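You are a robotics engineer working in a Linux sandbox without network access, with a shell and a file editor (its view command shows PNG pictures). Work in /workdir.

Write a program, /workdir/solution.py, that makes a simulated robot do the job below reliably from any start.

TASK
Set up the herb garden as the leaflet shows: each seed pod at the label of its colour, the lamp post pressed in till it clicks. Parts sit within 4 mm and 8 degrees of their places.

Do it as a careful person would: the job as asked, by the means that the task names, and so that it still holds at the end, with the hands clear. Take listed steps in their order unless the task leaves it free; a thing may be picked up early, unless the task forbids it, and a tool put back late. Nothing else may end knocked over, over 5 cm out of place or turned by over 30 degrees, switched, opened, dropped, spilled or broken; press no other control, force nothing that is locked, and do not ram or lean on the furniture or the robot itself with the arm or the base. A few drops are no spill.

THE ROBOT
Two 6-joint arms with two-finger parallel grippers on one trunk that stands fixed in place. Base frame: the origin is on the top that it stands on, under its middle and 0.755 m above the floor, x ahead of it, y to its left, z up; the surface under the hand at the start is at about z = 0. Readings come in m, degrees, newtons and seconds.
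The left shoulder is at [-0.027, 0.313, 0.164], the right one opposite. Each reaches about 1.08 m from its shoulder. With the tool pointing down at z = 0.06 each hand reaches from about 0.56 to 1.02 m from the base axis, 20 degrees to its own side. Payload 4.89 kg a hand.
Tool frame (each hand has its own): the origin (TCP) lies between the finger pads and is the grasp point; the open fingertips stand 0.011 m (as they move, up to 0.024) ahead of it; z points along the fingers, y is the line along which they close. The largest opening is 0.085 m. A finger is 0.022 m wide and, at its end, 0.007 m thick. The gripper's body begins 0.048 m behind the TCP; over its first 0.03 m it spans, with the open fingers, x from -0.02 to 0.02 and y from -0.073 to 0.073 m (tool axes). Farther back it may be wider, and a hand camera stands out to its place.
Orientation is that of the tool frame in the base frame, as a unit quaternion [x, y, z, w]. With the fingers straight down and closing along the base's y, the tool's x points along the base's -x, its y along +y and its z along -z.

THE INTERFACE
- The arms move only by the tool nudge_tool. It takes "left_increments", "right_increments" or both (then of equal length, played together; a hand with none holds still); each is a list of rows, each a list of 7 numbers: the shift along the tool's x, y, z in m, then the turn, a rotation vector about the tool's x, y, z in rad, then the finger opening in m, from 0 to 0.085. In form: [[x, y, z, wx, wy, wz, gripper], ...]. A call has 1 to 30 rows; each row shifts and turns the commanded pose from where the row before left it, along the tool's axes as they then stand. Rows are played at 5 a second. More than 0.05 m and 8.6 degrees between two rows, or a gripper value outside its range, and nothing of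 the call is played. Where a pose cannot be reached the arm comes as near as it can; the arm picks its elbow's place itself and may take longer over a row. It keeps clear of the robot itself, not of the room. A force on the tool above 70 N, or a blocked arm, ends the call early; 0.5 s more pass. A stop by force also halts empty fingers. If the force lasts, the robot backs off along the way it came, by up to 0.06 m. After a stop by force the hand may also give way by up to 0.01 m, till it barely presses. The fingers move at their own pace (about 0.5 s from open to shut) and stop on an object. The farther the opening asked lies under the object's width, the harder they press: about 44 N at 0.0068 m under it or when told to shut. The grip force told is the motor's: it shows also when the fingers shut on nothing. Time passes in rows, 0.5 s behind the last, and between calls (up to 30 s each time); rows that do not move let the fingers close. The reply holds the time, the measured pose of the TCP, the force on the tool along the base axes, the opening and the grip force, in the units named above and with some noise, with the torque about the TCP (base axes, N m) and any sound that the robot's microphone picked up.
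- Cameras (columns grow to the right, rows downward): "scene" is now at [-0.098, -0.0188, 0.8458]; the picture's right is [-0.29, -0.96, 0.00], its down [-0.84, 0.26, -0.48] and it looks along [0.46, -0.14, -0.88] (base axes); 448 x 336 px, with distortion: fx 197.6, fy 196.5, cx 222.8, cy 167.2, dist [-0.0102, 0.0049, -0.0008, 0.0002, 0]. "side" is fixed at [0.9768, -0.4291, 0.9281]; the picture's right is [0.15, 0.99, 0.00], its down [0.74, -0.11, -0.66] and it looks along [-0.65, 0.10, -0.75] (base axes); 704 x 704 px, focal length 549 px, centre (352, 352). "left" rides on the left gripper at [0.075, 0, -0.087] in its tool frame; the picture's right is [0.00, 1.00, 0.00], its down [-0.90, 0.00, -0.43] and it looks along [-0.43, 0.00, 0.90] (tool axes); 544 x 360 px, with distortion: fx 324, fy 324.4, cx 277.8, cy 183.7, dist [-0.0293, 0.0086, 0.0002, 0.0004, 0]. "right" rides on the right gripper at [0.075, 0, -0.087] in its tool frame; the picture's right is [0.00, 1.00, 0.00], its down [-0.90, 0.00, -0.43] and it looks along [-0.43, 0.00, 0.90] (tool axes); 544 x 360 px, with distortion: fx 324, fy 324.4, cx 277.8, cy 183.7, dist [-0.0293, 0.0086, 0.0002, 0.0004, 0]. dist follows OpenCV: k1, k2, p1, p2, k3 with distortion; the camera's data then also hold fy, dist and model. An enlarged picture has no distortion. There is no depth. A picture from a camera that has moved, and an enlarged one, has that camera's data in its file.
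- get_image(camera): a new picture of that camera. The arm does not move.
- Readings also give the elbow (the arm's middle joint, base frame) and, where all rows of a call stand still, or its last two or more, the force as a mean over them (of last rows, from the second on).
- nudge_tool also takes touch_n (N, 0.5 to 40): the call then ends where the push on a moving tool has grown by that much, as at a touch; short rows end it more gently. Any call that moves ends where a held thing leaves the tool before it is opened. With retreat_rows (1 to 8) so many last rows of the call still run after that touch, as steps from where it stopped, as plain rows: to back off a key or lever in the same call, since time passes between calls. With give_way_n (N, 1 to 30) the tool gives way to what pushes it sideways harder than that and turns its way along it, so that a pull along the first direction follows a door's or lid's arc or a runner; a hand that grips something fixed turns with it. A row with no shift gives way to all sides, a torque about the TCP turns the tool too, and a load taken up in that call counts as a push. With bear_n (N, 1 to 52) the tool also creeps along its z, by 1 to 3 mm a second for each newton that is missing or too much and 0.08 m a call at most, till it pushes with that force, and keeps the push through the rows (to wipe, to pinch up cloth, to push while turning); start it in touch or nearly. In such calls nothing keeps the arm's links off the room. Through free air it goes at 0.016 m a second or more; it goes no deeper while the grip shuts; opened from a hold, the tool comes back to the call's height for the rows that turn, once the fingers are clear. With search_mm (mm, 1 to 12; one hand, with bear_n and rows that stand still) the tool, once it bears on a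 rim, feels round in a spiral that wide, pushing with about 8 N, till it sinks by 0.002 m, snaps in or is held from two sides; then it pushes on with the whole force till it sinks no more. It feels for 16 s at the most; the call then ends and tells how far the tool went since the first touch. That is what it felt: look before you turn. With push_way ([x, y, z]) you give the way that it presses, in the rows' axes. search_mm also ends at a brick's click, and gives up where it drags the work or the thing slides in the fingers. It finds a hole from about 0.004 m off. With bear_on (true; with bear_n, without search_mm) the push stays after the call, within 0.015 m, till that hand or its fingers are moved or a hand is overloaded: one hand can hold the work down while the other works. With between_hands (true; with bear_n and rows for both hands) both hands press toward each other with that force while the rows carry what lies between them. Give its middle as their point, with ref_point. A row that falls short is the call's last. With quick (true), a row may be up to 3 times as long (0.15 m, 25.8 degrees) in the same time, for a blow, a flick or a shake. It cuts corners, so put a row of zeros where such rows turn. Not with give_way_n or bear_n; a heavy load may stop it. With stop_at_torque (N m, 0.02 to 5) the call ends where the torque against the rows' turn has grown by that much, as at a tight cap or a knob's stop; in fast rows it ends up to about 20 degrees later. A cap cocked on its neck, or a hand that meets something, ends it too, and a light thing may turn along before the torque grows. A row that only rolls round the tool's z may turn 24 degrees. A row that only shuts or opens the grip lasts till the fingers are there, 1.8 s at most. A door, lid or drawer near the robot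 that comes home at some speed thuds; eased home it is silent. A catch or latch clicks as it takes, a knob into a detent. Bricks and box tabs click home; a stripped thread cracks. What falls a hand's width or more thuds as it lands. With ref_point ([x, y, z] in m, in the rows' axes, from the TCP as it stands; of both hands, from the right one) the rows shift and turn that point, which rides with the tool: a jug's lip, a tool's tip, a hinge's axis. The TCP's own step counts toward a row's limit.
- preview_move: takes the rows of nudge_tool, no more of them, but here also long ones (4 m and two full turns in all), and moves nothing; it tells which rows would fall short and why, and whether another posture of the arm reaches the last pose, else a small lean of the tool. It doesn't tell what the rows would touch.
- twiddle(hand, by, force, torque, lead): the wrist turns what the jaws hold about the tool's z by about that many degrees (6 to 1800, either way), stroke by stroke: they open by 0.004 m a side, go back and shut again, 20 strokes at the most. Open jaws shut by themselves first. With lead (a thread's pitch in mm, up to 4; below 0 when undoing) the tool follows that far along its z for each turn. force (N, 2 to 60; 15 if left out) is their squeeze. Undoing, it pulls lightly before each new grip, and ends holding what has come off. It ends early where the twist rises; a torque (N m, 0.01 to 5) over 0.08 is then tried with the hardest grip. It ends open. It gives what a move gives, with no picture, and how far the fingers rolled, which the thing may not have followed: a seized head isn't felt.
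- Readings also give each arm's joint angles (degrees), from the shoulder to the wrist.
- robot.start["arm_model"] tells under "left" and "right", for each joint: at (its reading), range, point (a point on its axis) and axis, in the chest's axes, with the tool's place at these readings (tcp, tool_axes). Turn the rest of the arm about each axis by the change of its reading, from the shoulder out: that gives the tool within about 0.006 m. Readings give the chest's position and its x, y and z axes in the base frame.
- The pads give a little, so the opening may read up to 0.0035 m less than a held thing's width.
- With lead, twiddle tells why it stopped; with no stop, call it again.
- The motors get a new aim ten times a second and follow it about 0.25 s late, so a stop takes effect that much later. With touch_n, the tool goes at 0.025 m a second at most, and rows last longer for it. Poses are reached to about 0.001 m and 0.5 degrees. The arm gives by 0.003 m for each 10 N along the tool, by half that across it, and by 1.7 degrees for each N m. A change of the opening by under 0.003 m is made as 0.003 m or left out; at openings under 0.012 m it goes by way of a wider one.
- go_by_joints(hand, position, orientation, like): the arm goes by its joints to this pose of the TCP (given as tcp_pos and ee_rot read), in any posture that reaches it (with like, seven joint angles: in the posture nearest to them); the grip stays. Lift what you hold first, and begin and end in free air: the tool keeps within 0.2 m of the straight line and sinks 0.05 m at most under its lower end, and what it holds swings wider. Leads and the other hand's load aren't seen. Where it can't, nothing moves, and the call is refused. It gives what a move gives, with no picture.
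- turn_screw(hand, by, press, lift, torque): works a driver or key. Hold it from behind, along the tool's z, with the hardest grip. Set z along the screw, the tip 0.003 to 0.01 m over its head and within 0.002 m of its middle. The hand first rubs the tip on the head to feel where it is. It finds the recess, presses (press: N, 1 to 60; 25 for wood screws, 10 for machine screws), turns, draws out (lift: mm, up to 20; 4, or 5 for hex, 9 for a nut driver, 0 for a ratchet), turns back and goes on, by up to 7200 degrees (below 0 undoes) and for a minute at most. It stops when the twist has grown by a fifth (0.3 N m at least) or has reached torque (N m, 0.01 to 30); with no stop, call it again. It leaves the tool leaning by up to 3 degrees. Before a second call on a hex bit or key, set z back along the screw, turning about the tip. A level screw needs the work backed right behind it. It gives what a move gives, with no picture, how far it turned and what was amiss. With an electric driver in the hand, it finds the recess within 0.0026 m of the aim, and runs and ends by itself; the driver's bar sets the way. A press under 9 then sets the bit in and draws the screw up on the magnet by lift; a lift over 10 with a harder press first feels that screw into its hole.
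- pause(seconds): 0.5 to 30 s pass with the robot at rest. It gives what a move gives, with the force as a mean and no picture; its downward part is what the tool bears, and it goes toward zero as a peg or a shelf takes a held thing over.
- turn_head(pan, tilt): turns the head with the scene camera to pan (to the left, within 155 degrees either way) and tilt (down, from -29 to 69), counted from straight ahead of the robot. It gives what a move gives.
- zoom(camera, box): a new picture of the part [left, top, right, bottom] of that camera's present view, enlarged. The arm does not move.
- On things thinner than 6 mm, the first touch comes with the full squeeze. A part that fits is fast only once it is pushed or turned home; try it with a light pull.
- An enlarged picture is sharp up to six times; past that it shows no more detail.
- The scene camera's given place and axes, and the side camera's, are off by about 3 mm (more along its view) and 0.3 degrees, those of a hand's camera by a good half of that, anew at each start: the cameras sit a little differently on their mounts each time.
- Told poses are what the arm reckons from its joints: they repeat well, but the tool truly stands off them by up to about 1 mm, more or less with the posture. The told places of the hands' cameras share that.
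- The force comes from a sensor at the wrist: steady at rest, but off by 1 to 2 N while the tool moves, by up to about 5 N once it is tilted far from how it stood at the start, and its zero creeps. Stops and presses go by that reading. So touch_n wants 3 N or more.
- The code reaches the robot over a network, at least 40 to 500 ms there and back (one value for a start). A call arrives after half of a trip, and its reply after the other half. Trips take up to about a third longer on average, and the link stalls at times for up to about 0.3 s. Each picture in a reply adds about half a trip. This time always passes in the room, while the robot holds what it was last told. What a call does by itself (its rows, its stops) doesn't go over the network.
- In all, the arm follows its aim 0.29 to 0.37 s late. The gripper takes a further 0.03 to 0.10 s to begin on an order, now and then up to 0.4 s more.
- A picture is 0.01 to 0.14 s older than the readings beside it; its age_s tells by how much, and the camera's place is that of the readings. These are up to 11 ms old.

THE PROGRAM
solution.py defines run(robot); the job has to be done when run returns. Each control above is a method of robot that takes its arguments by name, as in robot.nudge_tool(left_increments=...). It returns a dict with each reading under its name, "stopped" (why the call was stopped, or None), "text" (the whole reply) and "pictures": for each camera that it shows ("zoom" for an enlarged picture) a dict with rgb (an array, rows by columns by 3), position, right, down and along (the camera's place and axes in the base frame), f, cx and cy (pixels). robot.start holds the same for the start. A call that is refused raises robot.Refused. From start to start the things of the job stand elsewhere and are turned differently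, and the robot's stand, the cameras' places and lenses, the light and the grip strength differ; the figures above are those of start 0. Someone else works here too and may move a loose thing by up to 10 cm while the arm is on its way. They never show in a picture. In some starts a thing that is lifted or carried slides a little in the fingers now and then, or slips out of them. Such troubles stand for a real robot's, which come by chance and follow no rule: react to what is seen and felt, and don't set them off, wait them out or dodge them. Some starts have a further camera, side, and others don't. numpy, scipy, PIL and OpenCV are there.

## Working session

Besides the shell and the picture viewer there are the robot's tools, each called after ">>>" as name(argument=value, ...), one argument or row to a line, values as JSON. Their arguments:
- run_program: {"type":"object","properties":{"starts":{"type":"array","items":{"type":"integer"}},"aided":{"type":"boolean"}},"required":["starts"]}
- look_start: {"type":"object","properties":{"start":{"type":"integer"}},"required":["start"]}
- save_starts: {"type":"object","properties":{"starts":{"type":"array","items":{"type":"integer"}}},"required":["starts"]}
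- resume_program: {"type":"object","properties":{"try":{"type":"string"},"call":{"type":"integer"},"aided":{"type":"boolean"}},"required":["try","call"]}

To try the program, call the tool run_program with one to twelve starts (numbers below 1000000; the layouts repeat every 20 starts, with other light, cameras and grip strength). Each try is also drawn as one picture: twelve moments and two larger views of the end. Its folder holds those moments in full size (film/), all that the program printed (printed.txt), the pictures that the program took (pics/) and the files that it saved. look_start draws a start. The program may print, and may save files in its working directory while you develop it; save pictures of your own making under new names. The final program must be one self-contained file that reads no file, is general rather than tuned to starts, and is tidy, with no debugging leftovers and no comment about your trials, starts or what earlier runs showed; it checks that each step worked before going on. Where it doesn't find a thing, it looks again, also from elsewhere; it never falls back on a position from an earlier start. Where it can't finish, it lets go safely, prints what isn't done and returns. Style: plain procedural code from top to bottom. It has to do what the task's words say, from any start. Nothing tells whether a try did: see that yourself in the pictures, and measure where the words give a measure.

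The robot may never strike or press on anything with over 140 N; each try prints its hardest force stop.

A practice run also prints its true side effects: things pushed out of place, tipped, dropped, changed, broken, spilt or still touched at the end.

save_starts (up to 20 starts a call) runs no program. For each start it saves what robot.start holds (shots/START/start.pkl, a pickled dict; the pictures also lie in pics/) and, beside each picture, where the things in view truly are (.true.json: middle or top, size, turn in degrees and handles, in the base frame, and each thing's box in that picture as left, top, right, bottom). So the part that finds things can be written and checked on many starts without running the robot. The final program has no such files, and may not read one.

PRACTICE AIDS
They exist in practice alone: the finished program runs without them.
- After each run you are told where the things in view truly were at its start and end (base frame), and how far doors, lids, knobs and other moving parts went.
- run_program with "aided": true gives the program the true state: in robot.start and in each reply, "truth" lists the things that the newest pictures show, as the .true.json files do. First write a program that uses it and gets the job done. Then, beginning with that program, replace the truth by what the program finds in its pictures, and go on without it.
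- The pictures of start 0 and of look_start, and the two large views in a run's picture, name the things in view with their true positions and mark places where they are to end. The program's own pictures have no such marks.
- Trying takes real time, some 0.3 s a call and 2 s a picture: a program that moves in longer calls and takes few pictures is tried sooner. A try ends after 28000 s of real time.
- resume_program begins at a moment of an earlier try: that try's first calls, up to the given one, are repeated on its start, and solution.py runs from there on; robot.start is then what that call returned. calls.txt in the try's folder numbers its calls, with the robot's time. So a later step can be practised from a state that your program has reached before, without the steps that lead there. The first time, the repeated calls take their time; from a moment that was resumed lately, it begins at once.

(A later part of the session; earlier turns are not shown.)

```bash
cd /workdir; cat src/a_vision.py
```

```text
"""Set up the herb garden as the leaflet shows.

Lengths are in mm, angles in degrees, and poses are 4 x 4 matrices in the base frame. Parts are found
by matching the edges of their shapes in the hand cameras' pictures.
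"""
import functools
import itertools

import cv2
import numpy as np
from scipy.spatial.transform import Rotation


# ---------------------------------------------------------------- poses

def pose(point=(0, 0, 0), yaw=0, pitch=0, roll=0):
    result = np.eye(4)
    result[:3, :3] = Rotation.from_euler("ZYX", [yaw, pitch, roll], degrees=True).as_matrix()
    result[:3, 3] = point
    return result


def twist(step):
    """The pose for a shift (first three numbers) and a rotation vector (last three)."""
    result = pose(step[:3])
    result[:3, :3] = Rotation.from_rotvec(step[3:], degrees=True).as_matrix()
    return result


def untwist(frame):
    return np.r_[frame[:3, 3], Rotation.from_matrix(frame[:3, :3]).as_rotvec(degrees=True)]


def inverse(frame):
    return np.linalg.inv(frame)


def carried(frame, points):
    return np.asarray(points, float) @ frame[:3, :3].T + frame[:3, 3]


def shifted(frame, by):
    result = frame.copy()
    result[:3, 3] += by
    return result


def raised(frame, by):
    return shifted(frame, (0, 0, by))


def yaw_of(frame):
    return np.degrees(np.arctan2(frame[1, 0], frame[0, 0]))


def tilt_of(frame):
    return np.degrees(np.arccos(np.clip(frame[2, 2], -1, 1)))


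def wrapped(angle):
    return (angle + 180) % 360 - 180


def apart(one, other):
    """The level distance between two poses."""
    return np.linalg.norm(one[:2, 3] - other[:2, 3])


# ---------------------------------------------------------------- shapes

def line(start, end, pitch):
    """Points along a straight edge, each followed by the edge's direction."""
    start, span = np.array(start, float), np.subtract(end, start)
    count = max(3, int(np.linalg.norm(span) / pitch))
    points = start + (np.arange(count)[:, None] + 0.5) / count * span
    return np.c_[points, np.tile(span / np.linalg.norm(span), (count, 1))]


def ring(radius, z, pitch, x=0, y=0):
    angle = np.linspace(0, 2 * np.pi, max(12, int(2 * np.pi * radius / pitch)), endpoint=False)
    cos, sin = np.cos(angle), np.sin(angle)
    return np.c_[x + radius * cos, y + radius * sin, z + 0 * cos, -sin, cos, 0 * cos]


def rectangle(x0, x1, y0, y1, z, pitch, corner=0.5):
    return np.vstack([line((x0 + corner, y, z), (x1 - corner, y, z), pitch) for y in (y0, y1)]
                     + [line((x, y0 + corner, z), (x, y1 - corner, z), pitch) for x in (x0, x1)])


def box_edges(x0, x1, y0, y1, z0, z1, pitch):
    return np.vstack([rectangle(x0, x1, y0, y1, z, pitch) for z in (z0, z1)]
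                     + [line((x, y, z0), (x, y, z1), pitch) for x in (x0, x1) for y in (y0, y1)])


def tube_edges(outer_x, outer_y, inner_x, inner_y, z, pitch, x=0, y=0):
    return np.vstack([rectangle(x - half_x, x + half_x, y - half_y, y + half_y, z, pitch, corner=1)
                      for half_x, half_y in ((outer_x, outer_y), (inner_x, inner_y))])


def tube_walls(outer_x, outer_y, inner_x, inner_y, z0, z1):
    return [(-outer_x, outer_x, -outer_y, -inner_y, z0, z1), (-outer_x, outer_x, inner_y, outer_y, z0, z1),
            (-outer_x, -inner_x, -outer_y, outer_y, z0, z1), (inner_x, outer_x, -outer_y, outer_y, z0, z1)]


def box(x0, x1, y0, y1, z0, z1):
    """A convex solid: one row (outward normal, distance from the origin) for each face."""
    return np.tile(np.c_[np.vstack([np.eye(3), -np.eye(3)]), [x1, y1, z1, -x0, -y0, -z0]], (3, 1))


def cone(r0, z0, r1, z1):
    angle = np.arange(16) * np.pi / 8
    slope = (r1 - r0) / (z1 - z0)
    sides = np.c_[np.cos(angle), np.sin(angle), np.full(16, -slope), np.full(16, 0.98 * (r0 - slope * z0))]
    return np.vstack([sides / np.hypot(1, slope), [0, 0, 1, z1], [0, 0, -1, -z0]])


def shape(edges, boxes=(), cones=(), flanks=None, **facts):
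    """A part: its sharp edges, the solids that fill it, and the round flanks that show an outline."""
    return dict(edges=np.vstack(edges), solids=np.array([box(*b) for b in boxes] + [cone(*c) for c in cones]),
                flanks=cones if flanks is None else flanks, **facts)


def solids_at(solids, frame):
    normals = solids[..., :3] @ frame[:3, :3].T
    return np.concatenate([normals, solids[..., 3:] + normals @ frame[:3, 3:]], -1)


HOLES = [(x, 17.8) for x in (-112, -56, 0, 56, 112)]
GAUGE_HOLE = (84, -13.2)
SOCKET = (0, 74)
PEN = (-95, -12)
NOTHING = np.zeros((0, 18, 4))

# Each part's origin is under its middle (the lamp's is under its sleeve); its x runs along the tank.
# "size" is its radius seen from above, "period" the turn after which it looks the same (0 if round).
SHAPES = {
    "tank": shape(
        [rectangle(-150.2, 150.2, -60.15, 60.15, 74.5, 6, corner=8),
         rectangle(-146.1, 146.1, -56.1, 56.1, 74.5, 14, corner=4),
         rectangle(-149.3, 149.3, -59.3, 59.3, 0.3, 10, corner=8),
         tube_edges(12.25, 10.25, 8.3, 6.3, 60, 2.5, *SOCKET), tube_edges(24.1, 19.1, 20.6, 15.6, 15.8, 9, *PEN)],
        [*tube_walls(149.8, 59.8, 146.1, 56.1, 0, 74.5), (-12.2, 12.2, 59, 84.2, 10, 60)],
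        size=162, height=76, period=360),
    "pen": shape(
        [tube_edges(23.8, 19, 20.9, 15.6, z, 1.5) for z in (7.8, 15.8)], tube_walls(23.8, 19, 20.9, 15.6, 7.8, 15.8),
        size=30, height=16, period=180),
    "socket": shape(
        [tube_edges(12.25, 10.25, 8.35, 6.4, 60, 1)], [(-12.2, 12.2, -10.2, 10.2, 10, 60)],
        size=16, height=60, period=180),
    "circulator": shape(
        [rectangle(-20, 20, -15, 15, 1.2, 2.5, corner=1), rectangle(-19.75, 19.75, -14.6, 14.6, 27.6, 2.5, corner=1),
         ring(5, 36.8, 2), ring(5, 28, 2)]
        + [line((x, y, 1), (x, y, 27), 2.5) for x in (-19.65, 19.65) for y in (-14.65, 14.65)],
        [(-19.7, 19.7, -14.7, 14.7, 1, 27.6)], [(5, 27.6, 5, 37)], size=25, height=38, period=180),
    "deck": shape(
        [rectangle(-150.2, 150.2, -60.1, 60.1, 11, 6, corner=3), rectangle(-150.2, 150.2, -60.1, 60.1, 6, 18, corner=3),
         ring(6.7, 11, 1.2, *GAUGE_HOLE)]
        + [ring(17, 11, 3.5, *hole) for hole in HOLES]
        + [line((x + side, -52, 26), (x + side, -40, 26), 3) for x, _ in HOLES for side in (-22.9, 22.9)],
        [(-150.2, 150.2, -60.1, 60.1, 6, 11), (-137, 137, -55, -37, 11, 26)], size=162, height=26, period=360),
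    "gauge": shape(
        [ring(7, 65, 1.2), ring(9.5, 50, 1.5), ring(6.1, 0.3, 1.2), ring(9.4, 61.4, 3)],
        cones=[(6.12, 0, 6.12, 50), (9.5, 50, 9.5, 61.4), (9.5, 61.4, 7, 65)], size=10, height=65, period=0),
    "basket": shape(
        [ring(17.4, 47, 3), ring(14.5, 47, 3), ring(21.4, 37, 3), ring(21.4, 34, 3), ring(11.7, 0, 3)],
        cones=[(11.7, 0, 16.5, 34), (21.4, 34, 21.4, 37), (17.4, 37, 17.4, 47)], size=22, height=47, period=0),
    "pod": shape(
        [ring(11.55, 56, 2), ring(4, 56, 1.5), ring(12.4, 33.5, 2), ring(8.55, 0, 2)],
        cones=[(8.55, 0, 12.2, 33.5), (12.4, 33.5, 12.4, 55)], size=13, height=56, period=0),
    "dome": shape(
        [ring(17.95, 31.85, 2), ring(21.2, 0.3, 3.5)], flanks=[(21.2, 0, 20.9, 24)],
        cones=[(21.2, 0, 20.9, 24), (20.9, 24, 18, 32), (18, 32, 6, 36)], size=21, height=36, period=0),
    "post": shape(
        [rectangle(-8, 8, -6, 6, z, 1.5) for z in (0, 190)]
        + [line((x, y, 0), (x, y, 190), 6) for x in (-7.9, 7.9) for y in (-5.9, 5.9)],
        [(-8, 8, -6, 6, 0, 190)], size=10, height=190, period=180),
    "lamp": shape(
        [rectangle(-135, 135, -73.5, -37.5, 31, 7), line((-10, 9.2, 33.5), (10, 9.2, 33.5), 2),
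         rectangle(-11.35, 11.35, -9.35, 9.35, 0, 2)]
        + [line((x, -36, 33.5), (x, 8, 33.5), 3) for x in (-11.2, 11.2)]
        + [line((x, y, 0), (x, y, 22), 2.5) for x in (-11.3, 11.3) for y in (-9.3, 9.3)],
        [(-135, 135, -73.5, -37.5, 22, 31), (-11.2, 11.2, -38, 9.2, 22, 33.5), (-11.35, 11.35, -9.35, 9.35, 0, 22)],
        size=154, height=34, period=360),
}


def middle_of(kind, frame):
    return carried(frame, (0, 0, SHAPES[kind]["height"] / 2))


@functools.lru_cache
def bulk(kind):
    """Points on a part's edges and all through it. The tank counts as full."""
    points, solids = SHAPES[kind]["edges"][:, :3], SHAPES[kind]["solids"]
    axes = [np.linspace(low, high, int((high - low) / 9) + 2) for low, high in zip(points.min(0), points.max(0))]
    mesh = np.array(list(itertools.product(*axes)))
    if kind == "tank":
        return np.vstack([points, mesh[abs(mesh[:, 1]) < 61]])
    return np.vstack([points, mesh[gaps(mesh, solids).min(1) < 2], (0, 0, SHAPES[kind]["height"])])


def gaps(points, solids):
    """How far each point lies outside each solid."""
    heights = (points @ solids[..., :3].reshape(-1, 3).T).reshape(len(points), *solids.shape[:2])
    return (heights - solids[..., 3]).max(2)


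def fingertip(width):
    """How far the fingertips stand ahead of the TCP at this opening."""
    return np.sqrt(57.5 ** 2 - (width / 2 - 5.7) ** 2) - 33


def finger_boxes(width):
    """Pads, fingers and links at this opening, as boxes in the tool frame."""
    half, tip = width / 2, fingertip(width)
    boxes = [(-11, 11, half, half + 7, tip - 38, tip), (-8, 8, half + 7, half + 13, tip - 38, tip - 6),
             (-14, 14, half, half + 32, tip - 58, tip - 39)]
    return boxes + [(x0, x1, -y1, -y0, z0, z1) for x0, x1, y0, y1, z0, z1 in boxes]


# ---------------------------------------------------------------- matching shapes in pictures

def make_view(shot, mount, fingers):
    """A picture with its camera's pose, its colour gradients and the fingers that stand in it."""
    told = pose(1000 * np.asarray(shot["position"]))
    told[:3, :3] = Rotation.from_matrix(np.c_[shot["right"], shot["down"], shot["along"]]).as_matrix()
    smooth = cv2.GaussianBlur(shot["rgb"].astype(np.float32), (0, 0), 0.8)
    du, dv = (cv2.Sobel(smooth, cv2.CV_32F, *order) / 8 for order in ((1, 0), (0, 1)))
    tensor = np.dstack([(du * du - dv * dv).sum(2), 2 * (du * dv).sum(2), (du * du + dv * dv).sum(2)])
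    return dict(told=told, eye=told @ mount, f=shot["f"], centre=np.array([shot["cx"], shot["cy"]]) - 0.5,
                smooth=smooth, tensor=tensor, grain=max(1.0, np.sqrt(np.percentile(tensor[..., 2], 30))),
                fingers=fingers, responses={})


def project(view, points):
    local = carried(inverse(view["eye"]), points)
    return view["centre"] + view["f"] * local[..., :2] / np.maximum(local[..., 2:], 1)


def inside(view, pixels, margin=3):
    return ((pixels > margin) & (pixels < np.array(view["smooth"].shape[1::-1]) - 1 - margin)).all(-1)


def sample(image, pixels):
    pixels = np.float32(pixels)
    return cv2.remap(image, pixels[..., 0], pixels[..., 1], cv2.INTER_LINEAR, borderMode=cv2.BORDER_REPLICATE)


def hidden(points, eye, solids, margin):
    """Which points lie behind any of the solids, these being grown by the margin."""
    at_eye = solids[..., :3] @ eye - solids[..., 3] - margin
    change = (points @ solids[..., :3].reshape(-1, 3).T).reshape(len(points), *solids.shape[:2])
    change -= solids[..., :3] @ eye
    share = -at_eye / np.where(abs(change) < 1e-9, 1e-9, change)
    entry = np.where(change < 0, share, 0).max(2)
    leave = np.minimum(np.where(change >= 0, share, 1).min(2), 1)
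    return (entry < leave).any(1)


def outline(view, kind, frame, others=NOTHING):
    """The edge points of a part that the camera would see, and their directions."""
    part = SHAPES[kind]
    eye = carried(inverse(frame), view["eye"][:3, 3])
    edges = [part["edges"]]
    for r0, z0, r1, z1 in part["flanks"]:
        cosine = (r0 + (r1 - r0) / (z1 - z0) * (eye[2] - z0)) / max(np.hypot(*eye[:2]), 1e-6)
        if abs(cosine) < 0.9 and z1 - z0 > 5:
            for angle in np.arctan2(eye[1], eye[0]) + np.arccos(cosine) * np.array([1, -1]):
                cos, sin = np.cos(angle), np.sin(angle)
                edges.append(line((r0 * cos, r0 * sin, z0), (r1 * cos, r1 * sin, z1), 2.5))
    edges = np.vstack(edges)
    sight = edges[:, :3] - eye
    keep = abs((sight * edges[:, 3:]).sum(1)) < 0.985 * np.linalg.norm(sight, axis=1)
    if kind != "dome":
        keep &= ~hidden(edges[:, :3], eye, part["solids"], -0.4)
    points = carried(frame, edges[keep, :3])
    keep_too = ~hidden(points, view["eye"][:3, 3], others, -0.3)
    return points[keep_too], edges[keep, 3:][keep_too] @ frame[:3, :3].T


def across(view, points, directions):
    """The pixels of edge points, and the unit normals of the edges there."""
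    pixels = project(view, points)
    along = project(view, points + 0.1 * directions) - pixels
    along /= np.linalg.norm(along, axis=1, keepdims=True) + 1e-12
    return pixels, np.c_[-along[:, 1], along[:, 0]]


def nearest_edges(view, kind, frame, reach, others):
    """For each visible edge point of the part: the normal in the picture, how many pixels along it
    a like edge lies (within reach, in mm), whether there is one, and the pixels per mm there."""
    points, directions = outline(view, kind, frame, others)
    pixels, normals = across(view, points, directions)
    keep = inside(view, pixels) & ~hidden(points, view["eye"][:3, 3], view["fingers"], 0.7)
    points, pixels, normals = points[keep], pixels[keep], normals[keep]
    if len(points) == 0:
        return points, normals, np.zeros(0), np.zeros(0, bool), np.zeros(0)
    scale = view["f"] / carried(inverse(view["eye"]), points)[:, 2]
    span = np.clip(reach * scale, 1.5, 20)[:, None]
    steps = np.arange(-np.ceil(span.max()) - 0.5, span.max() + 1, 0.5)
    tensor = sample(view["tensor"], pixels[:, None] + steps[:, None] * normals[:, None])
    double = np.c_[normals[:, 0] ** 2 - normals[:, 1] ** 2, 2 * normals[:, 0] * normals[:, 1]]
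    power = np.sqrt(np.maximum((tensor[..., :2] * double[:, None]).sum(2), 0))
    before, here, after = power[:, :-2], power[:, 1:-1], power[:, 2:]
    peak = ((here >= before) & (here > after) & (here > 2 * view["grain"]) & (abs(steps[1:-1]) <= span)
            & (here ** 2 > 0.7 * tensor[:, 1:-1, 2]))
    merit = peak * here / (here + 6 * view["grain"]) * np.exp(-(steps[1:-1] / span) ** 2)
    best = np.arange(len(points)), merit.argmax(1)
    bend = np.minimum(before[best] - 2 * here[best] + after[best], -1e-6)
    offsets = steps[1:-1][best[1]] + np.clip(0.25 * (before[best] - after[best]) / bend, -0.3, 0.3)
    return points, normals, offsets, peak[best], scale


def leverage(view, points, normals, pivot):
    """How many pixels edge points move along their normals for each mm and degree of a twist at the pivot."""
    local = carried(inverse(view["eye"]), points)
    depth = local[:, 2:]
    push = view["f"] / depth * np.c_[normals, -(normals * local[:, :2]).sum(1, keepdims=True) / depth]
    push = push @ view["eye"][:3, :3].T @ pivot[:3, :3]
    return np.c_[push, np.radians(np.cross(carried(inverse(pivot), points), push))]


def solve(rows, offsets, found, tolerance, so_far, spread):
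    """A robust least-squares step that keeps the sum of all steps within about the spread."""
    weights, step = found * 1.0, np.zeros(len(spread))
    for _ in range(4):
        weighted = rows.T * weights
        step = np.linalg.solve(weighted @ rows + np.diag(spread ** -2.0), weighted @ offsets - so_far / spread ** 2)
        weights = found / (1 + ((offsets - rows @ step) / tolerance) ** 2)
    return step


def fit(views, kind, frame, spread, reach=2.0, others=NOTHING, pivot=None, least=0.35):
    """Refine a part's pose in one or more views. The spread says how far it may shift along and turn about the
    pivot's axes. Returns the pose and the share of its visible edges (at least so many of all) that is confirmed."""
    pivot = pose(middle_of(kind, frame)) if pivot is None else pivot
    spread, total, moved = np.array(spread, float), np.zeros(6), frame

    def match(span):
        matches = [(view, *nearest_edges(view, kind, moved, span, others)) for view in views]
        columns = zip(*[(leverage(view, points, normals, pivot), *rest) for view, points, normals, *rest in matches])
        return [np.concatenate(column) for column in columns]

    for span in (reach, 0.7 * reach, 0.5 * reach, 0.8, 0.5):
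        rows, offsets, found, scale = match(span)
        if found.sum() < 12:
            return frame, 0.0
        total += solve(rows, offsets, found, np.maximum(0.4, 0.35 * span * scale), total, spread)
        moved = pivot @ twist(total) @ inverse(pivot) @ frame
    _, offsets, found, scale = match(0.6)
    confirmed = found & (abs(offsets) < np.maximum(0.8, 0.5 * scale))
    return moved, confirmed.sum() / max(len(found), least * len(views) * len(SHAPES[kind]["edges"]))


def responses(view, blur):
    """For eight edge directions: how clearly such an edge lies within so many pixels of each pixel."""
    if blur not in view["responses"]:
        tensor = view["tensor"]
        soft = tensor[..., :2] / (tensor[..., 2:] + (3 * view["grain"]) ** 2)
        kernel = cv2.getStructuringElement(cv2.MORPH_ELLIPSE, (2 * blur + 1, 2 * blur + 1))
        maps = np.array([cv2.dilate(np.maximum(soft @ np.float32([np.cos(a), np.sin(a)]), 0) ** 2, kernel)
                         for a in np.arange(8) * np.pi / 4])
        maps -= 0.6 * maps.mean(0)
        maps[:, [0, -1]] = maps[:, :, [0, -1]] = 0
        view["responses"][blur] = maps
    return view["responses"][blur]


def sweep(view, kind, frames, shifts, pitch, others=NOTHING, count=4):
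    """Try the part at each of the frames under each of the shifts. Returns the best distinct poses."""
    camera = inverse(view["eye"])
    depth = np.median([carried(camera, frame[:3, 3])[2] for frame in frames]) - SHAPES[kind]["height"] / 2
    maps = responses(view, int(np.clip(round(0.5 * pitch * view["f"] / max(depth, 50)), 1, 8)))
    moves = np.float32(shifts @ camera[:3, :3].T)
    ranked = []
    for frame in frames:
        points, directions = outline(view, kind, frame, others)
        if len(points) < 12:
            continue
        every = -(-len(points) // 90)
        points, directions = points[::every], directions[::every]
        normals = across(view, points, directions)[1]
        bins = np.round(np.arctan2(normals[:, 1], normals[:, 0]) / (np.pi / 8)).astype(int) % 8
        x, y, z = (np.float32(carried(camera, points))[None] + moves[:, None]).transpose(2, 0, 1)
        zoom = np.float32(view["f"]) / np.maximum(z, 1)
        u = np.clip(x * zoom + np.float32(view["centre"][0] + 0.5), 0, maps.shape[2] - 1).astype(np.int32)
        v = np.clip(y * zoom + np.float32(view["centre"][1] + 0.5), 0, maps.shape[1] - 1).astype(np.int32)
        scores = maps[bins, v, u].mean(1)
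        for _ in range(min(count, 3)):
            best = scores.argmax()
            ranked.append((scores[best], shifted(frame, shifts[best])))
            scores[np.linalg.norm(shifts - shifts[best], axis=1) < 3 * pitch] = -1
    distinct = []
    marks = [(0, 0, 0), (0, 0, SHAPES[kind]["height"]), (SHAPES[kind]["size"] if SHAPES[kind]["period"] else 0, 0, 0)]
    for _, frame in sorted(ranked, key=lambda entry: -entry[0]):
        if all(abs(carried(frame, marks) - carried(other, marks)).max() > 2.5 * pitch for other in distinct):
            distinct.append(frame)
            if len(distinct) == count:
                break
    return distinct


def grid(half, pitch, first=(1, 0, 0), second=(0, 1, 0)):
    steps = np.arange(-(half // pitch), half // pitch + 1) * pitch
    return np.array([a * np.array(first) + b * np.array(second) for a in steps for b in steps], float)


STANDING = (20, 20, 1.0, 0.1, 0.1, 20)


def scan(view, kind, rest, count, area=None):
    """The likeliest places for parts of a kind that rest like this, turned any way: in all the picture,
    or within an area (middle and radius)."""
    part, upright = SHAPES[kind], tilt_of(rest) < 1
    length = part["size"] if upright else max(part["size"], part["height"] / 2)
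    pitch, tile = (8, 240) if length > 100 else (5, 150) if length > 50 else (3, 90)
    period = part["period"] if upright else 360
    yaws = np.linspace(0, period, int(period / np.degrees(1.2 * pitch / length)) or 1, endpoint=False)
    frames = []
    for middle in grid(720, tile) + (*view["eye"][:2, 3], 0):
        seen = inside(view, project(view, middle + grid(tile / 2, tile / 2) + middle_of(kind, rest))).any()
        if seen and (area is None or np.linalg.norm(middle[:2] - area[0]) < area[1] + 0.7 * tile):
            frames += [pose(middle, yaw) @ rest for yaw in yaws]
    return sweep(view, kind, frames, grid(tile / 2, pitch), pitch, count=count) if frames else []
```

```bash
cd /workdir; cat src/b_motion.py src/c_task.py
```

```text
# ---------------------------------------------------------------- arms and cameras

SIDES = {"left": 1, "right": -1}
WRIST_BACK, WRIST_ASIDE = 242, 134
WIDE = 85
NOMINAL_CAMERA = pose((75, 0, -87)) @ pose(pitch=-25.59) @ pose(yaw=90)
state = {}


class Unfinished(Exception):
    """The job cannot go on."""


def begin(robot):
    start = robot.start
    if RESUME: state.update(robot=robot, reading=robot.pause(seconds=0.5)); return  # dbg
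    state.update(robot=robot, reading=start, lens=start["pictures"], mount={hand: np.eye(4) for hand in SIDES},
                 opening={hand: WIDE for hand in SIDES}, loose={hand: [] for hand in SIDES},
                 placed={"tank": dict(kind="tank", offset=pose())}, calibrated=[], busy=None, far=0)
    state["aim"] = {hand: measured(hand) for hand in SIDES}
    state["base"] = {hand: 1000 * np.add(start["arm_model"][hand]["point"][0], start["chest position"])[:2]
                     for hand in SIDES}


def measured(hand):
    result = pose(1000 * np.array(state["reading"][hand + "_tcp_pos"]))
    result[:3, :3] = Rotation.from_quat(state["reading"][hand + "_ee_rot"]).as_matrix()
    return result


def width_of(hand):
    return 1000 * state["reading"][hand + "_width"]


def tool(point, yaw=0, lean=0):
    """A hand that points down. With a lean it tips about its closing line, the wrist away from the camera."""
    return pose(point, yaw, lean) @ np.diag([-1.0, 1, -1, 1])


def from_base(hand, frame):
    return carried(frame, (0, 0, -WRIST_BACK))[:2] - state["base"][hand]


def arm_bearing(hand, frame):
    x, y = from_base(hand, frame)
    return np.degrees(np.arctan2(y, x) + SIDES[hand] * np.arcsin(min(1, WRIST_ASIDE / np.hypot(x, y))))


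def wrist_turn(hand, frame):
    """How far the last joint stands from the middle of its range."""
    return wrapped(np.degrees(np.arctan2(-frame[0, 1], frame[1, 1])) - arm_bearing(hand, frame))


def between(hand, first, last, stride, turn):
    """Poses from the first to the last: round the arm's base, and turning the way that the last joint allows."""
    spin = wrist_turn(hand, last) + arm_bearing(hand, last) - wrist_turn(hand, first) - arm_bearing(hand, first)
    tip = np.r_[0, 0, 0, untwist(inverse(pose(yaw=spin) @ first) @ last)[3:]]
    near, far = (complex(*from_base(hand, frame)) for frame in (first, last))
    count = max(1, int(np.ceil(max(abs(spin) / turn, np.linalg.norm((last - first)[:3, 3]) / stride))))
    while True:
        path = [first]
        for share in np.arange(1, count + 1) / count:
            onward = pose(yaw=share * spin) @ first @ twist(share * tip)
            wrist = near * (far / near) ** share
            onward[:2, 3] += (wrist.real, wrist.imag) - from_base(hand, onward)
            onward[2, 3] = first[2, 3] + share * (last[2, 3] - first[2, 3])
            path.append(onward)
        steps = np.array([untwist(inverse(one) @ other) for one, other in zip(path, path[1:])])
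        if (np.linalg.norm(steps.reshape(-1, 2, 3), axis=2) <= (stride, turn)).all():
            return path, steps
        count += 1 + count // 10


def rows_through(hand, targets, stride, turn=8.0, rest=1):
    rows, opening = [], state["opening"][hand] / 1000
    for first, last in zip([state["aim"][hand], *targets], targets):
        steps = np.vstack([between(hand, first, last, stride, turn)[1], np.zeros((rest, 6))])
        rows += np.c_[steps[:, :3] / 1000, np.radians(steps[:, 3:]), np.full(len(steps), opening)].tolist()
    return rows


def play(hand, rows, **options):
    """Play rows, and draw the pose that is taken to be commanded toward the measured one.
    Returns whether all rows ran without a stop."""
    done = True
    for first in range(0, len(rows), 30):
        state["reading"] = state["robot"].nudge_tool(**{hand + "_increments": rows[first:first + 30]}, **options)
        if state["reading"]["stopped"] or "out of reach" in state["reading"]["text"]:
            done = False
            break
    shift, turn = untwist(inverse(state["aim"][hand]) @ measured(hand)).reshape(2, 3)
    state["aim"][hand] = state["aim"][hand] @ twist(np.r_[shift * (0.6 if done and np.linalg.norm(shift) < 1.5 else 1),
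                                                          turn * (0.3 if np.linalg.norm(turn) < 0.8 else 1)])
    return done


def move(hand, *targets, opening=None, stride=40, **options):
    """Move through the targets, by so many mm a row. Returns whether the hand got there."""
    if opening is not None:
        state["opening"][hand] = opening
    rows = rows_through(hand, targets, stride)
    state["aim"][hand] = targets[-1]
    return play(hand, rows, **options)


def set_fingers(hand, opening):
    state["opening"][hand] = opening
    play(hand, [[0.0] * 6 + [opening / 1000]] * 3)


def reachable(hand, targets):
    rows = rows_through(hand, targets, 130, turn=45, rest=0)
    try:
        return "every row is in reach" in state["robot"].preview_move(**{hand + "_increments": rows})["text"]
    except state["robot"].Refused:
        return False


def camera_of(hand):
    return measured(hand) @ NOMINAL_CAMERA @ state["mount"][hand]


def look(hand, points=None, margin=25):
    """A view from the hand's camera: all of it, or enlarged round the given points."""
    lens = state["lens"][hand]
    size = np.array(lens["rgb"].shape[1::-1], float)
    middle, half = size / 2, size / 2
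    if points is not None:
        pixels = project(dict(eye=camera_of(hand), f=lens["f"], centre=np.array([lens["cx"], lens["cy"]])), points)
        low, high = pixels.min(0) - margin, pixels.max(0) + margin
        half = size / 2 * np.clip(((high - low) / size).max(), 0.2, 1)
        middle = np.clip((low + high) / 2, half, size - half)
    window = [int(round(value)) for value in (*(middle - half), *(middle + half))]
    shot = state["robot"].zoom(camera=hand, box=window)["pictures"]["zoom"]
    fingers = solids_at(np.array([box(*b) for b in finger_boxes(width_of(hand))]), measured(hand))
    return make_view(shot, state["mount"][hand], fingers)


def viewing(point, distance, yaw, lean=25.59):
    """The hand's pose at which its camera looks at the point from that far. By default it looks straight down."""
    camera = tool((0, 0, 0), yaw, lean) @ NOMINAL_CAMERA
    return tool(np.array(point) - distance * camera[:3, 2] - camera[:3, 3], yaw, lean)


def in_reach(hand, frame):
    return 255 < np.linalg.norm(from_base(hand, frame)) < 800 and abs(wrist_turn(hand, frame)) < 165


def turn_between(hand, one, other):
    return abs(wrist_turn(hand, one) + arm_bearing(hand, one) - wrist_turn(hand, other) - arm_bearing(hand, other))


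def way_over(start, end, height):
    """The poses of a way that rises to the height, crosses and comes down."""
    if apart(start, end) < 12 and np.linalg.norm(untwist(inverse(start) @ end)[3:]) < 10:
        return [end]
    return ([raised(start, height - start[2, 3])] * bool(start[2, 3] < height - 1)
            + [raised(end, height - end[2, 3])] * bool(end[2, 3] < height - 1) + [end])


def travel(hand, end, height, opening=None):
    return move(hand, *way_over(state["aim"][hand], end, height), opening=opening)


def park(hand):
    x, y = state["base"][hand] + ((270, 140) if hand == "left" else (140, -500))
    travel(hand, tool((x, y, 350)), 330, WIDE)


def stand_over(hand, point, distance, yaws, lean=25.59):
    """Bring the camera to look at the point, with the first of these turns of the hand that the arm reaches."""
    for slant in (lean, lean + 12, lean - 12):
        for yaw in yaws:
            target = viewing(point, distance, yaw, slant)
            way = way_over(state["aim"][hand], target, 280)
            if in_reach(hand, target) and reachable(hand, way) and move(hand, *way):
                return True
    return False


def near_turns(hand, yaw=None):
    """Turns of the hand all round, beginning with the given or the present one."""
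    if yaw is None:
        yaw = np.degrees(np.arctan2(-state["aim"][hand][0, 1], state["aim"][hand][1, 1]))
    return [yaw + step for step in sorted(range(-150, 181, 30), key=abs)]


# ---------------------------------------------------------------- finding things

TRAY = 6
KINDS = {"left": ("deck", "lamp", "post", "gauge", "circulator"), "right": ("basket", "pod", "dome")}
FIRST_LOOK = {"left": (375, 150), "right": (390, -465)}
# The share of a part's edges that a picture has to confirm, and points on its top whose colour is checked.
LEAST = {"tank": 0.7, "deck": 0.68, "lamp": 0.7, "post": 0.4, "gauge": 0.42, "circulator": 0.42, "basket": 0.48,
         "pod": 0.48, "dome": 0.45}
FACES = {"basket": np.vstack([ring(13, 46, 5), ring(10, 46, 5)]), "pod": ring(8, 56, 3), "gauge": ring(4, 65, 2),
         "dome": ring(9, 34, 3), "circulator": rectangle(-16, 16, -11, 11, 28, 3), "tank": ring(20, 4, 9),
         "post": rectangle(-6, 6, -4, 4, 190, 1.5), "deck": line((-120, -15, 11), (60, -15, 11), 20),
         "lamp": line((-120, -55, 31), (120, -55, 31), 20)}


def paint(view, frame, points):
    return sample(view["smooth"], project(view, carried(frame, points[:, :3]))[None])


def colours(view, frame, points):
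    """Hue, saturation and brightness at points of a part."""
    return cv2.cvtColor(paint(view, frame, points), cv2.COLOR_RGB2HSV)[0]


def hue_of(shades):
    """The hue of the stronger colours among these."""
    return np.degrees(np.angle((shades[:, 1] ** 3 * np.exp(1j * np.radians(shades[:, 0]))).sum()))


def stands_out(view, kind, frame):
    """Whether a part's top is of one colour, and differs from what lies round it."""
    within, without = (paint(view, frame, FACES[kind][:, :3] * scale)[0] for scale in (1, (1.6, 1.8, 1)))
    scatter = np.linalg.norm(within - np.median(within, axis=0), axis=1)
    return np.percentile(np.linalg.norm(within - without, axis=1), 25) > max(12, np.percentile(scatter, 75))


def looks_like(view, kind, frame):
    if inside(view, project(view, carried(frame, FACES[kind][:, :3]))).mean() < 0.4 + 0.5 * (SHAPES[kind]["size"] < 99):
        return False
    shades = colours(view, frame, FACES[kind])
    hue, (saturation, value) = hue_of(shades), np.median(shades[:, 1:], axis=0)
    if kind == "basket":
        return np.percentile(shades[:, 2], 10) < 80 and saturation < 0.5
    if kind == "pod":
        return saturation > 0.18 and value > 90 and colours(view, frame, ring(1.5, 56, 1))[:, 2].mean() < 0.85 * value
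    if kind == "gauge":
        return abs(hue - 27) < 18 and saturation > 0.3 and value > 150
    if kind == "circulator":
        return value < 180 and saturation < (0.15 if 55 < hue < 170 else 0.36) and stands_out(view, kind, frame)
    if kind == "post":
        return value > 120 and saturation < 0.2 and stands_out(view, kind, frame)
    return saturation < 0.3 and value > 90


def solids_of(parts):
    return np.concatenate([NOTHING] + [solids_at(SHAPES[part["kind"]]["solids"], part["frame"]) for part in parts])


def clearance(points, solids):
    """How near the points come to the solids."""
    return gaps(points, solids).min() if len(solids) else np.inf


def frame_of(name):
    return state["tank"] @ state["placed"][name]["offset"]


def assembly(without=()):
    """The tank and all that is in place."""
    return [dict(kind=part["kind"], frame=frame_of(name)) for name, part in state["placed"].items()
            if name not in without]


def landmark():
    """What shows where the garden stands: the tank, till the deck covers it."""
    return "deck" if "deck" in state["placed"] else "tank"


def set_landmark(frame):
    tank = frame @ inverse(state["placed"][landmark()]["offset"])
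    state["tank"] = pose((*tank[:2, 3], 0), yaw_of(tank))


def corners(kind, frame, margin=0):
    size = SHAPES[kind]["size"] + margin
    return carried(frame, list(itertools.product((-size, size), (-size, size), (0, SHAPES[kind]["height"]))))


def search(view, kind, floor, known, doubts=()):
    """The parts of a kind that a picture shows, beside the known things, the clearest first.
    Those at places where a closer look has found nothing come last."""
    solids, hits, big = solids_of(known), [], SHAPES[kind]["size"] > 100
    for rough in scan(view, kind, pose((0, 0, floor)), 8 if big else 60):
        body = carried(rough, np.vstack([FACES[kind][:, :3] - (0, 0, 2), (0, 0, 2)]))
        if clearance(body, solids) > 0:
            frame, quality = fit([view], kind, rough, STANDING, 9 if big else 3.5)
            if quality > LEAST[kind] - 0.1 and looks_like(view, kind, frame):
                frame, quality = fit([view], kind, frame, STANDING, 1.0, solids)
                hits.append(dict(kind=kind, frame=frame, quality=quality,
                                 doubts=sum(apart(frame, place) < 10 for place in doubts),
                                 hue=hue_of(colours(view, frame, FACES[kind]))))
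    found = []
    for hit in sorted(hits, key=lambda entry: 0.25 * entry["doubts"] - entry["quality"]):
        if hit["quality"] > LEAST[kind] and all(apart(hit["frame"], other["frame"]) > 1.5 * SHAPES[kind]["size"]
                                                for other in found):
            found.append(hit)
    return found


def spot(view, kind, guess, slack, others, rise=1.0, least=0.35):
    """Find a part within so many mm of where it is expected."""
    part = SHAPES[kind]
    pitch = max(1.0, slack / 12)
    turn = np.degrees(1.5 * pitch / part["size"])
    yaws = np.arange(-4, 5) * turn if part["period"] else [0]
    rough = sweep(view, kind, [guess @ pose(yaw=yaw) for yaw in yaws], grid(slack, pitch), pitch, others, 3)
    fits = [fit([view], kind, frame, (2, 2, rise, 0.1, 0.1, 3), 1.5 * pitch, others, least=least)
            for frame in [guess] + rough]
    return max(fits, key=lambda hit: hit[1] + 0.06 * (hit is fits[0]))


def find_garden(hand):
    """Search the table for the tank, or for the deck on it."""
    kind = landmark()
    floor = state["placed"][kind]["offset"][2, 3]
    x, y = state["tank"][:2, 3] if "tank" in state else (330, -100)
    for dx, dy in ((0, 0), (0, 150), (0, -150), (120, 0), (-110, 0)):
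        if stand_over(hand, (x + dx, y + dy, floor), 470, near_turns(hand, 0)):
            hits = search(look(hand), kind, floor, [])
            if hits:
                set_landmark(hits[0]["frame"])
                return
    raise Unfinished(f"the {kind} was not found")


def sight_garden(view, others=NOTHING):
    """Bring the garden's pose up to date, if the picture shows it about where it was."""
    kind = landmark()
    others = np.concatenate([others, solids_of(assembly(without=("tank", "deck")))])
    frame, quality = spot(view, kind, frame_of(kind), 8, others, 0.1, 0.15)
    dbg('garden', untwist(inverse(frame_of(kind)) @ frame), quality)  # dbg
    if quality > 0.5:
        set_landmark(frame)
    return quality > 0.5


def adjust(sights, frame):
    """The camera's pose on its mount and the thing's pose that agree best with several sights of that thing,
    and how many pixels its edges then miss by."""
    spread, total = np.array([2, 2, 2, 0.25, 0.25, 0.25, 20, 20, 0.1, 0.05, 0.05, 10]), np.zeros(12)
    pivot, moved = pose(frame[:3, 3]), frame
    for tolerance in (5, 2, 1, 0.5, 0.3):
        rows, offsets = [], []
        for view, model, normals, seen in sights:
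            view["eye"], points = view["told"] @ twist(total[:6]), carried(moved, model)
            rows.append(np.c_[-leverage(view, points, normals, view["eye"]), leverage(view, points, normals, pivot)])
            offsets.append(seen - (project(view, points) * normals).sum(1))
        offsets = np.concatenate(offsets)
        total += solve(np.vstack(rows), offsets, np.ones(len(offsets)), tolerance, total, spread)
        moved = pivot @ twist(total[6:]) @ inverse(pivot) @ frame
    return twist(total[:6]), moved, np.median(abs(offsets))


def sight_of(view, kind, frame, others):
    """The edge points of a thing that a picture shows, with their normals and places in it, or None."""
    frame = spot(view, kind, frame, 8, others, 3)[0]
    frame, quality = fit([view], kind, frame, (5, 5, 5, 0.5, 0.5, 2), 1.0, others)
    if quality < 0.55:
        return None
    points, normals, offsets, found, _ = nearest_edges(view, kind, frame, 0.7, others)
    seen = (project(view, points) * normals).sum(1) + offsets
    return view, carried(inverse(frame), points[found]), normals[found], seen[found]


def calibrate(hand):
    """Work out how the camera sits on the hand, from views of the garden from several sides."""
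    kind = landmark()
    frame, sights = frame_of(kind), []
    bearing = arm_bearing(hand, tool(frame[:3, 3]))
    for turn, lean, distance, aside in ((0, 25, 400, 40), (-100, 8, 300, -30), (20, 0, 300, 0), (110, 30, 300, 30),
                                        (-50, 15, 350, 0), (60, 10, 350, -30)):
        middle = carried(frame, (aside, 0, SHAPES[kind]["height"]))
        if len(sights) < 4 and stand_over(hand, middle, distance, near_turns(hand, bearing + turn), lean):
            sight = sight_of(look(hand), kind, frame, solids_of(assembly(without=("tank", "deck"))))
            sights += [sight] if sight else []
    if len(sights) < 3:
        return False
    mount, frame, miss = adjust(sights, frame)
    dbg('cal', hand, untwist(mount), untwist(inverse(frame_of(kind)) @ frame), miss, len(sights))  # dbg
    if miss < 0.5:
        state["mount"][hand] = mount
        set_landmark(frame)
    return miss < 0.5


def read_labels(hand):
    """The hue of the label at each hole."""
    for yaw in (0, 90, -90, 180):
        if stand_over(hand, carried(frame_of("deck"), (0, -20, 26)), 380, near_turns(hand, yaw_of(state["tank"]) + yaw)):
            view = look(hand)
            if not sight_garden(view):
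                find_garden(hand)
                continue
            hues = []
            for x, _ in HOLES:
                points = rectangle(x - 20, x + 20, -50, -42, 26, 2)[:, :3]
                there = carried(frame_of("deck"), points)
                seen = inside(view, project(view, there)) & ~hidden(there, view["eye"][:3, 3], view["fingers"], 2)
                if seen.mean() > 0.4:
                    hues.append(hue_of(colours(view, frame_of("deck"), points[seen])))
            dbg('labels', np.array(hues))  # dbg
            if len(hues) == len(HOLES) and all(abs(wrapped(a - b)) > 20 for a, b in itertools.combinations(hues, 2)):
                return np.array(hues)
    raise Unfinished("the labels could not be read")


def wanted(part, step):
    """Whether a part serves for the step: a pod has to be of its label's colour."""
    if part["kind"] != step["kind"]:
        return False
    return part["kind"] != "pod" or abs(wrapped(state["labels"] - part["hue"])).argmin() == step["hole"]


def still_loose(kind):
    return sum(step["kind"] == kind and step["name"] not in state["placed"] for step in STEPS)


def overviews(hand):
    """Views of the hand's side of the table, from one place after another."""
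    (x, y), side = FIRST_LOOK[hand], SIDES[hand]
    for dx, dy, yaw in ((0, 0, 0), (0, -120 * side, 90), (0, 120 * side, -90), (120, 0, 0), (-120, 0, 0)):
        if stand_over(hand, (x + dx, y + dy, 0), 450, near_turns(hand, yaw + 45 * (1 + side))):
            yield look(hand)


def standing_in(view, hand, doubts):
    """The hand's loose parts that stand upright in a view."""
    found = []
    for kind in KINDS[hand]:
        if still_loose(kind):
            found += search(view, kind, TRAY, found + assembly(), doubts)[:still_loose(kind)]
    dbg('seen', *['%s(%.0f,%.0f)%.2f' % (p['kind'][:3], *p['frame'][:2, 3], p['quality']) for p in found])  # dbg
    return found


def survey(hand, step, doubts):
    """Look over the loose parts, from more places if need be, and return one for the step."""
    for view in overviews(hand):
        state["loose"][hand] = found = standing_in(view, hand, doubts)
        state["far"] = max([state["far"]] + [part["frame"][0, 3] for part in found if part["quality"] > 0.55])
        fitting = [part for part in found if wanted(part, step) and part["doubts"] < 2]
        if fitting:
            return max(fitting, key=lambda part: part["frame"][0, 3] + 100 * part["quality"] - 500 * part["doubts"])
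    return None
```

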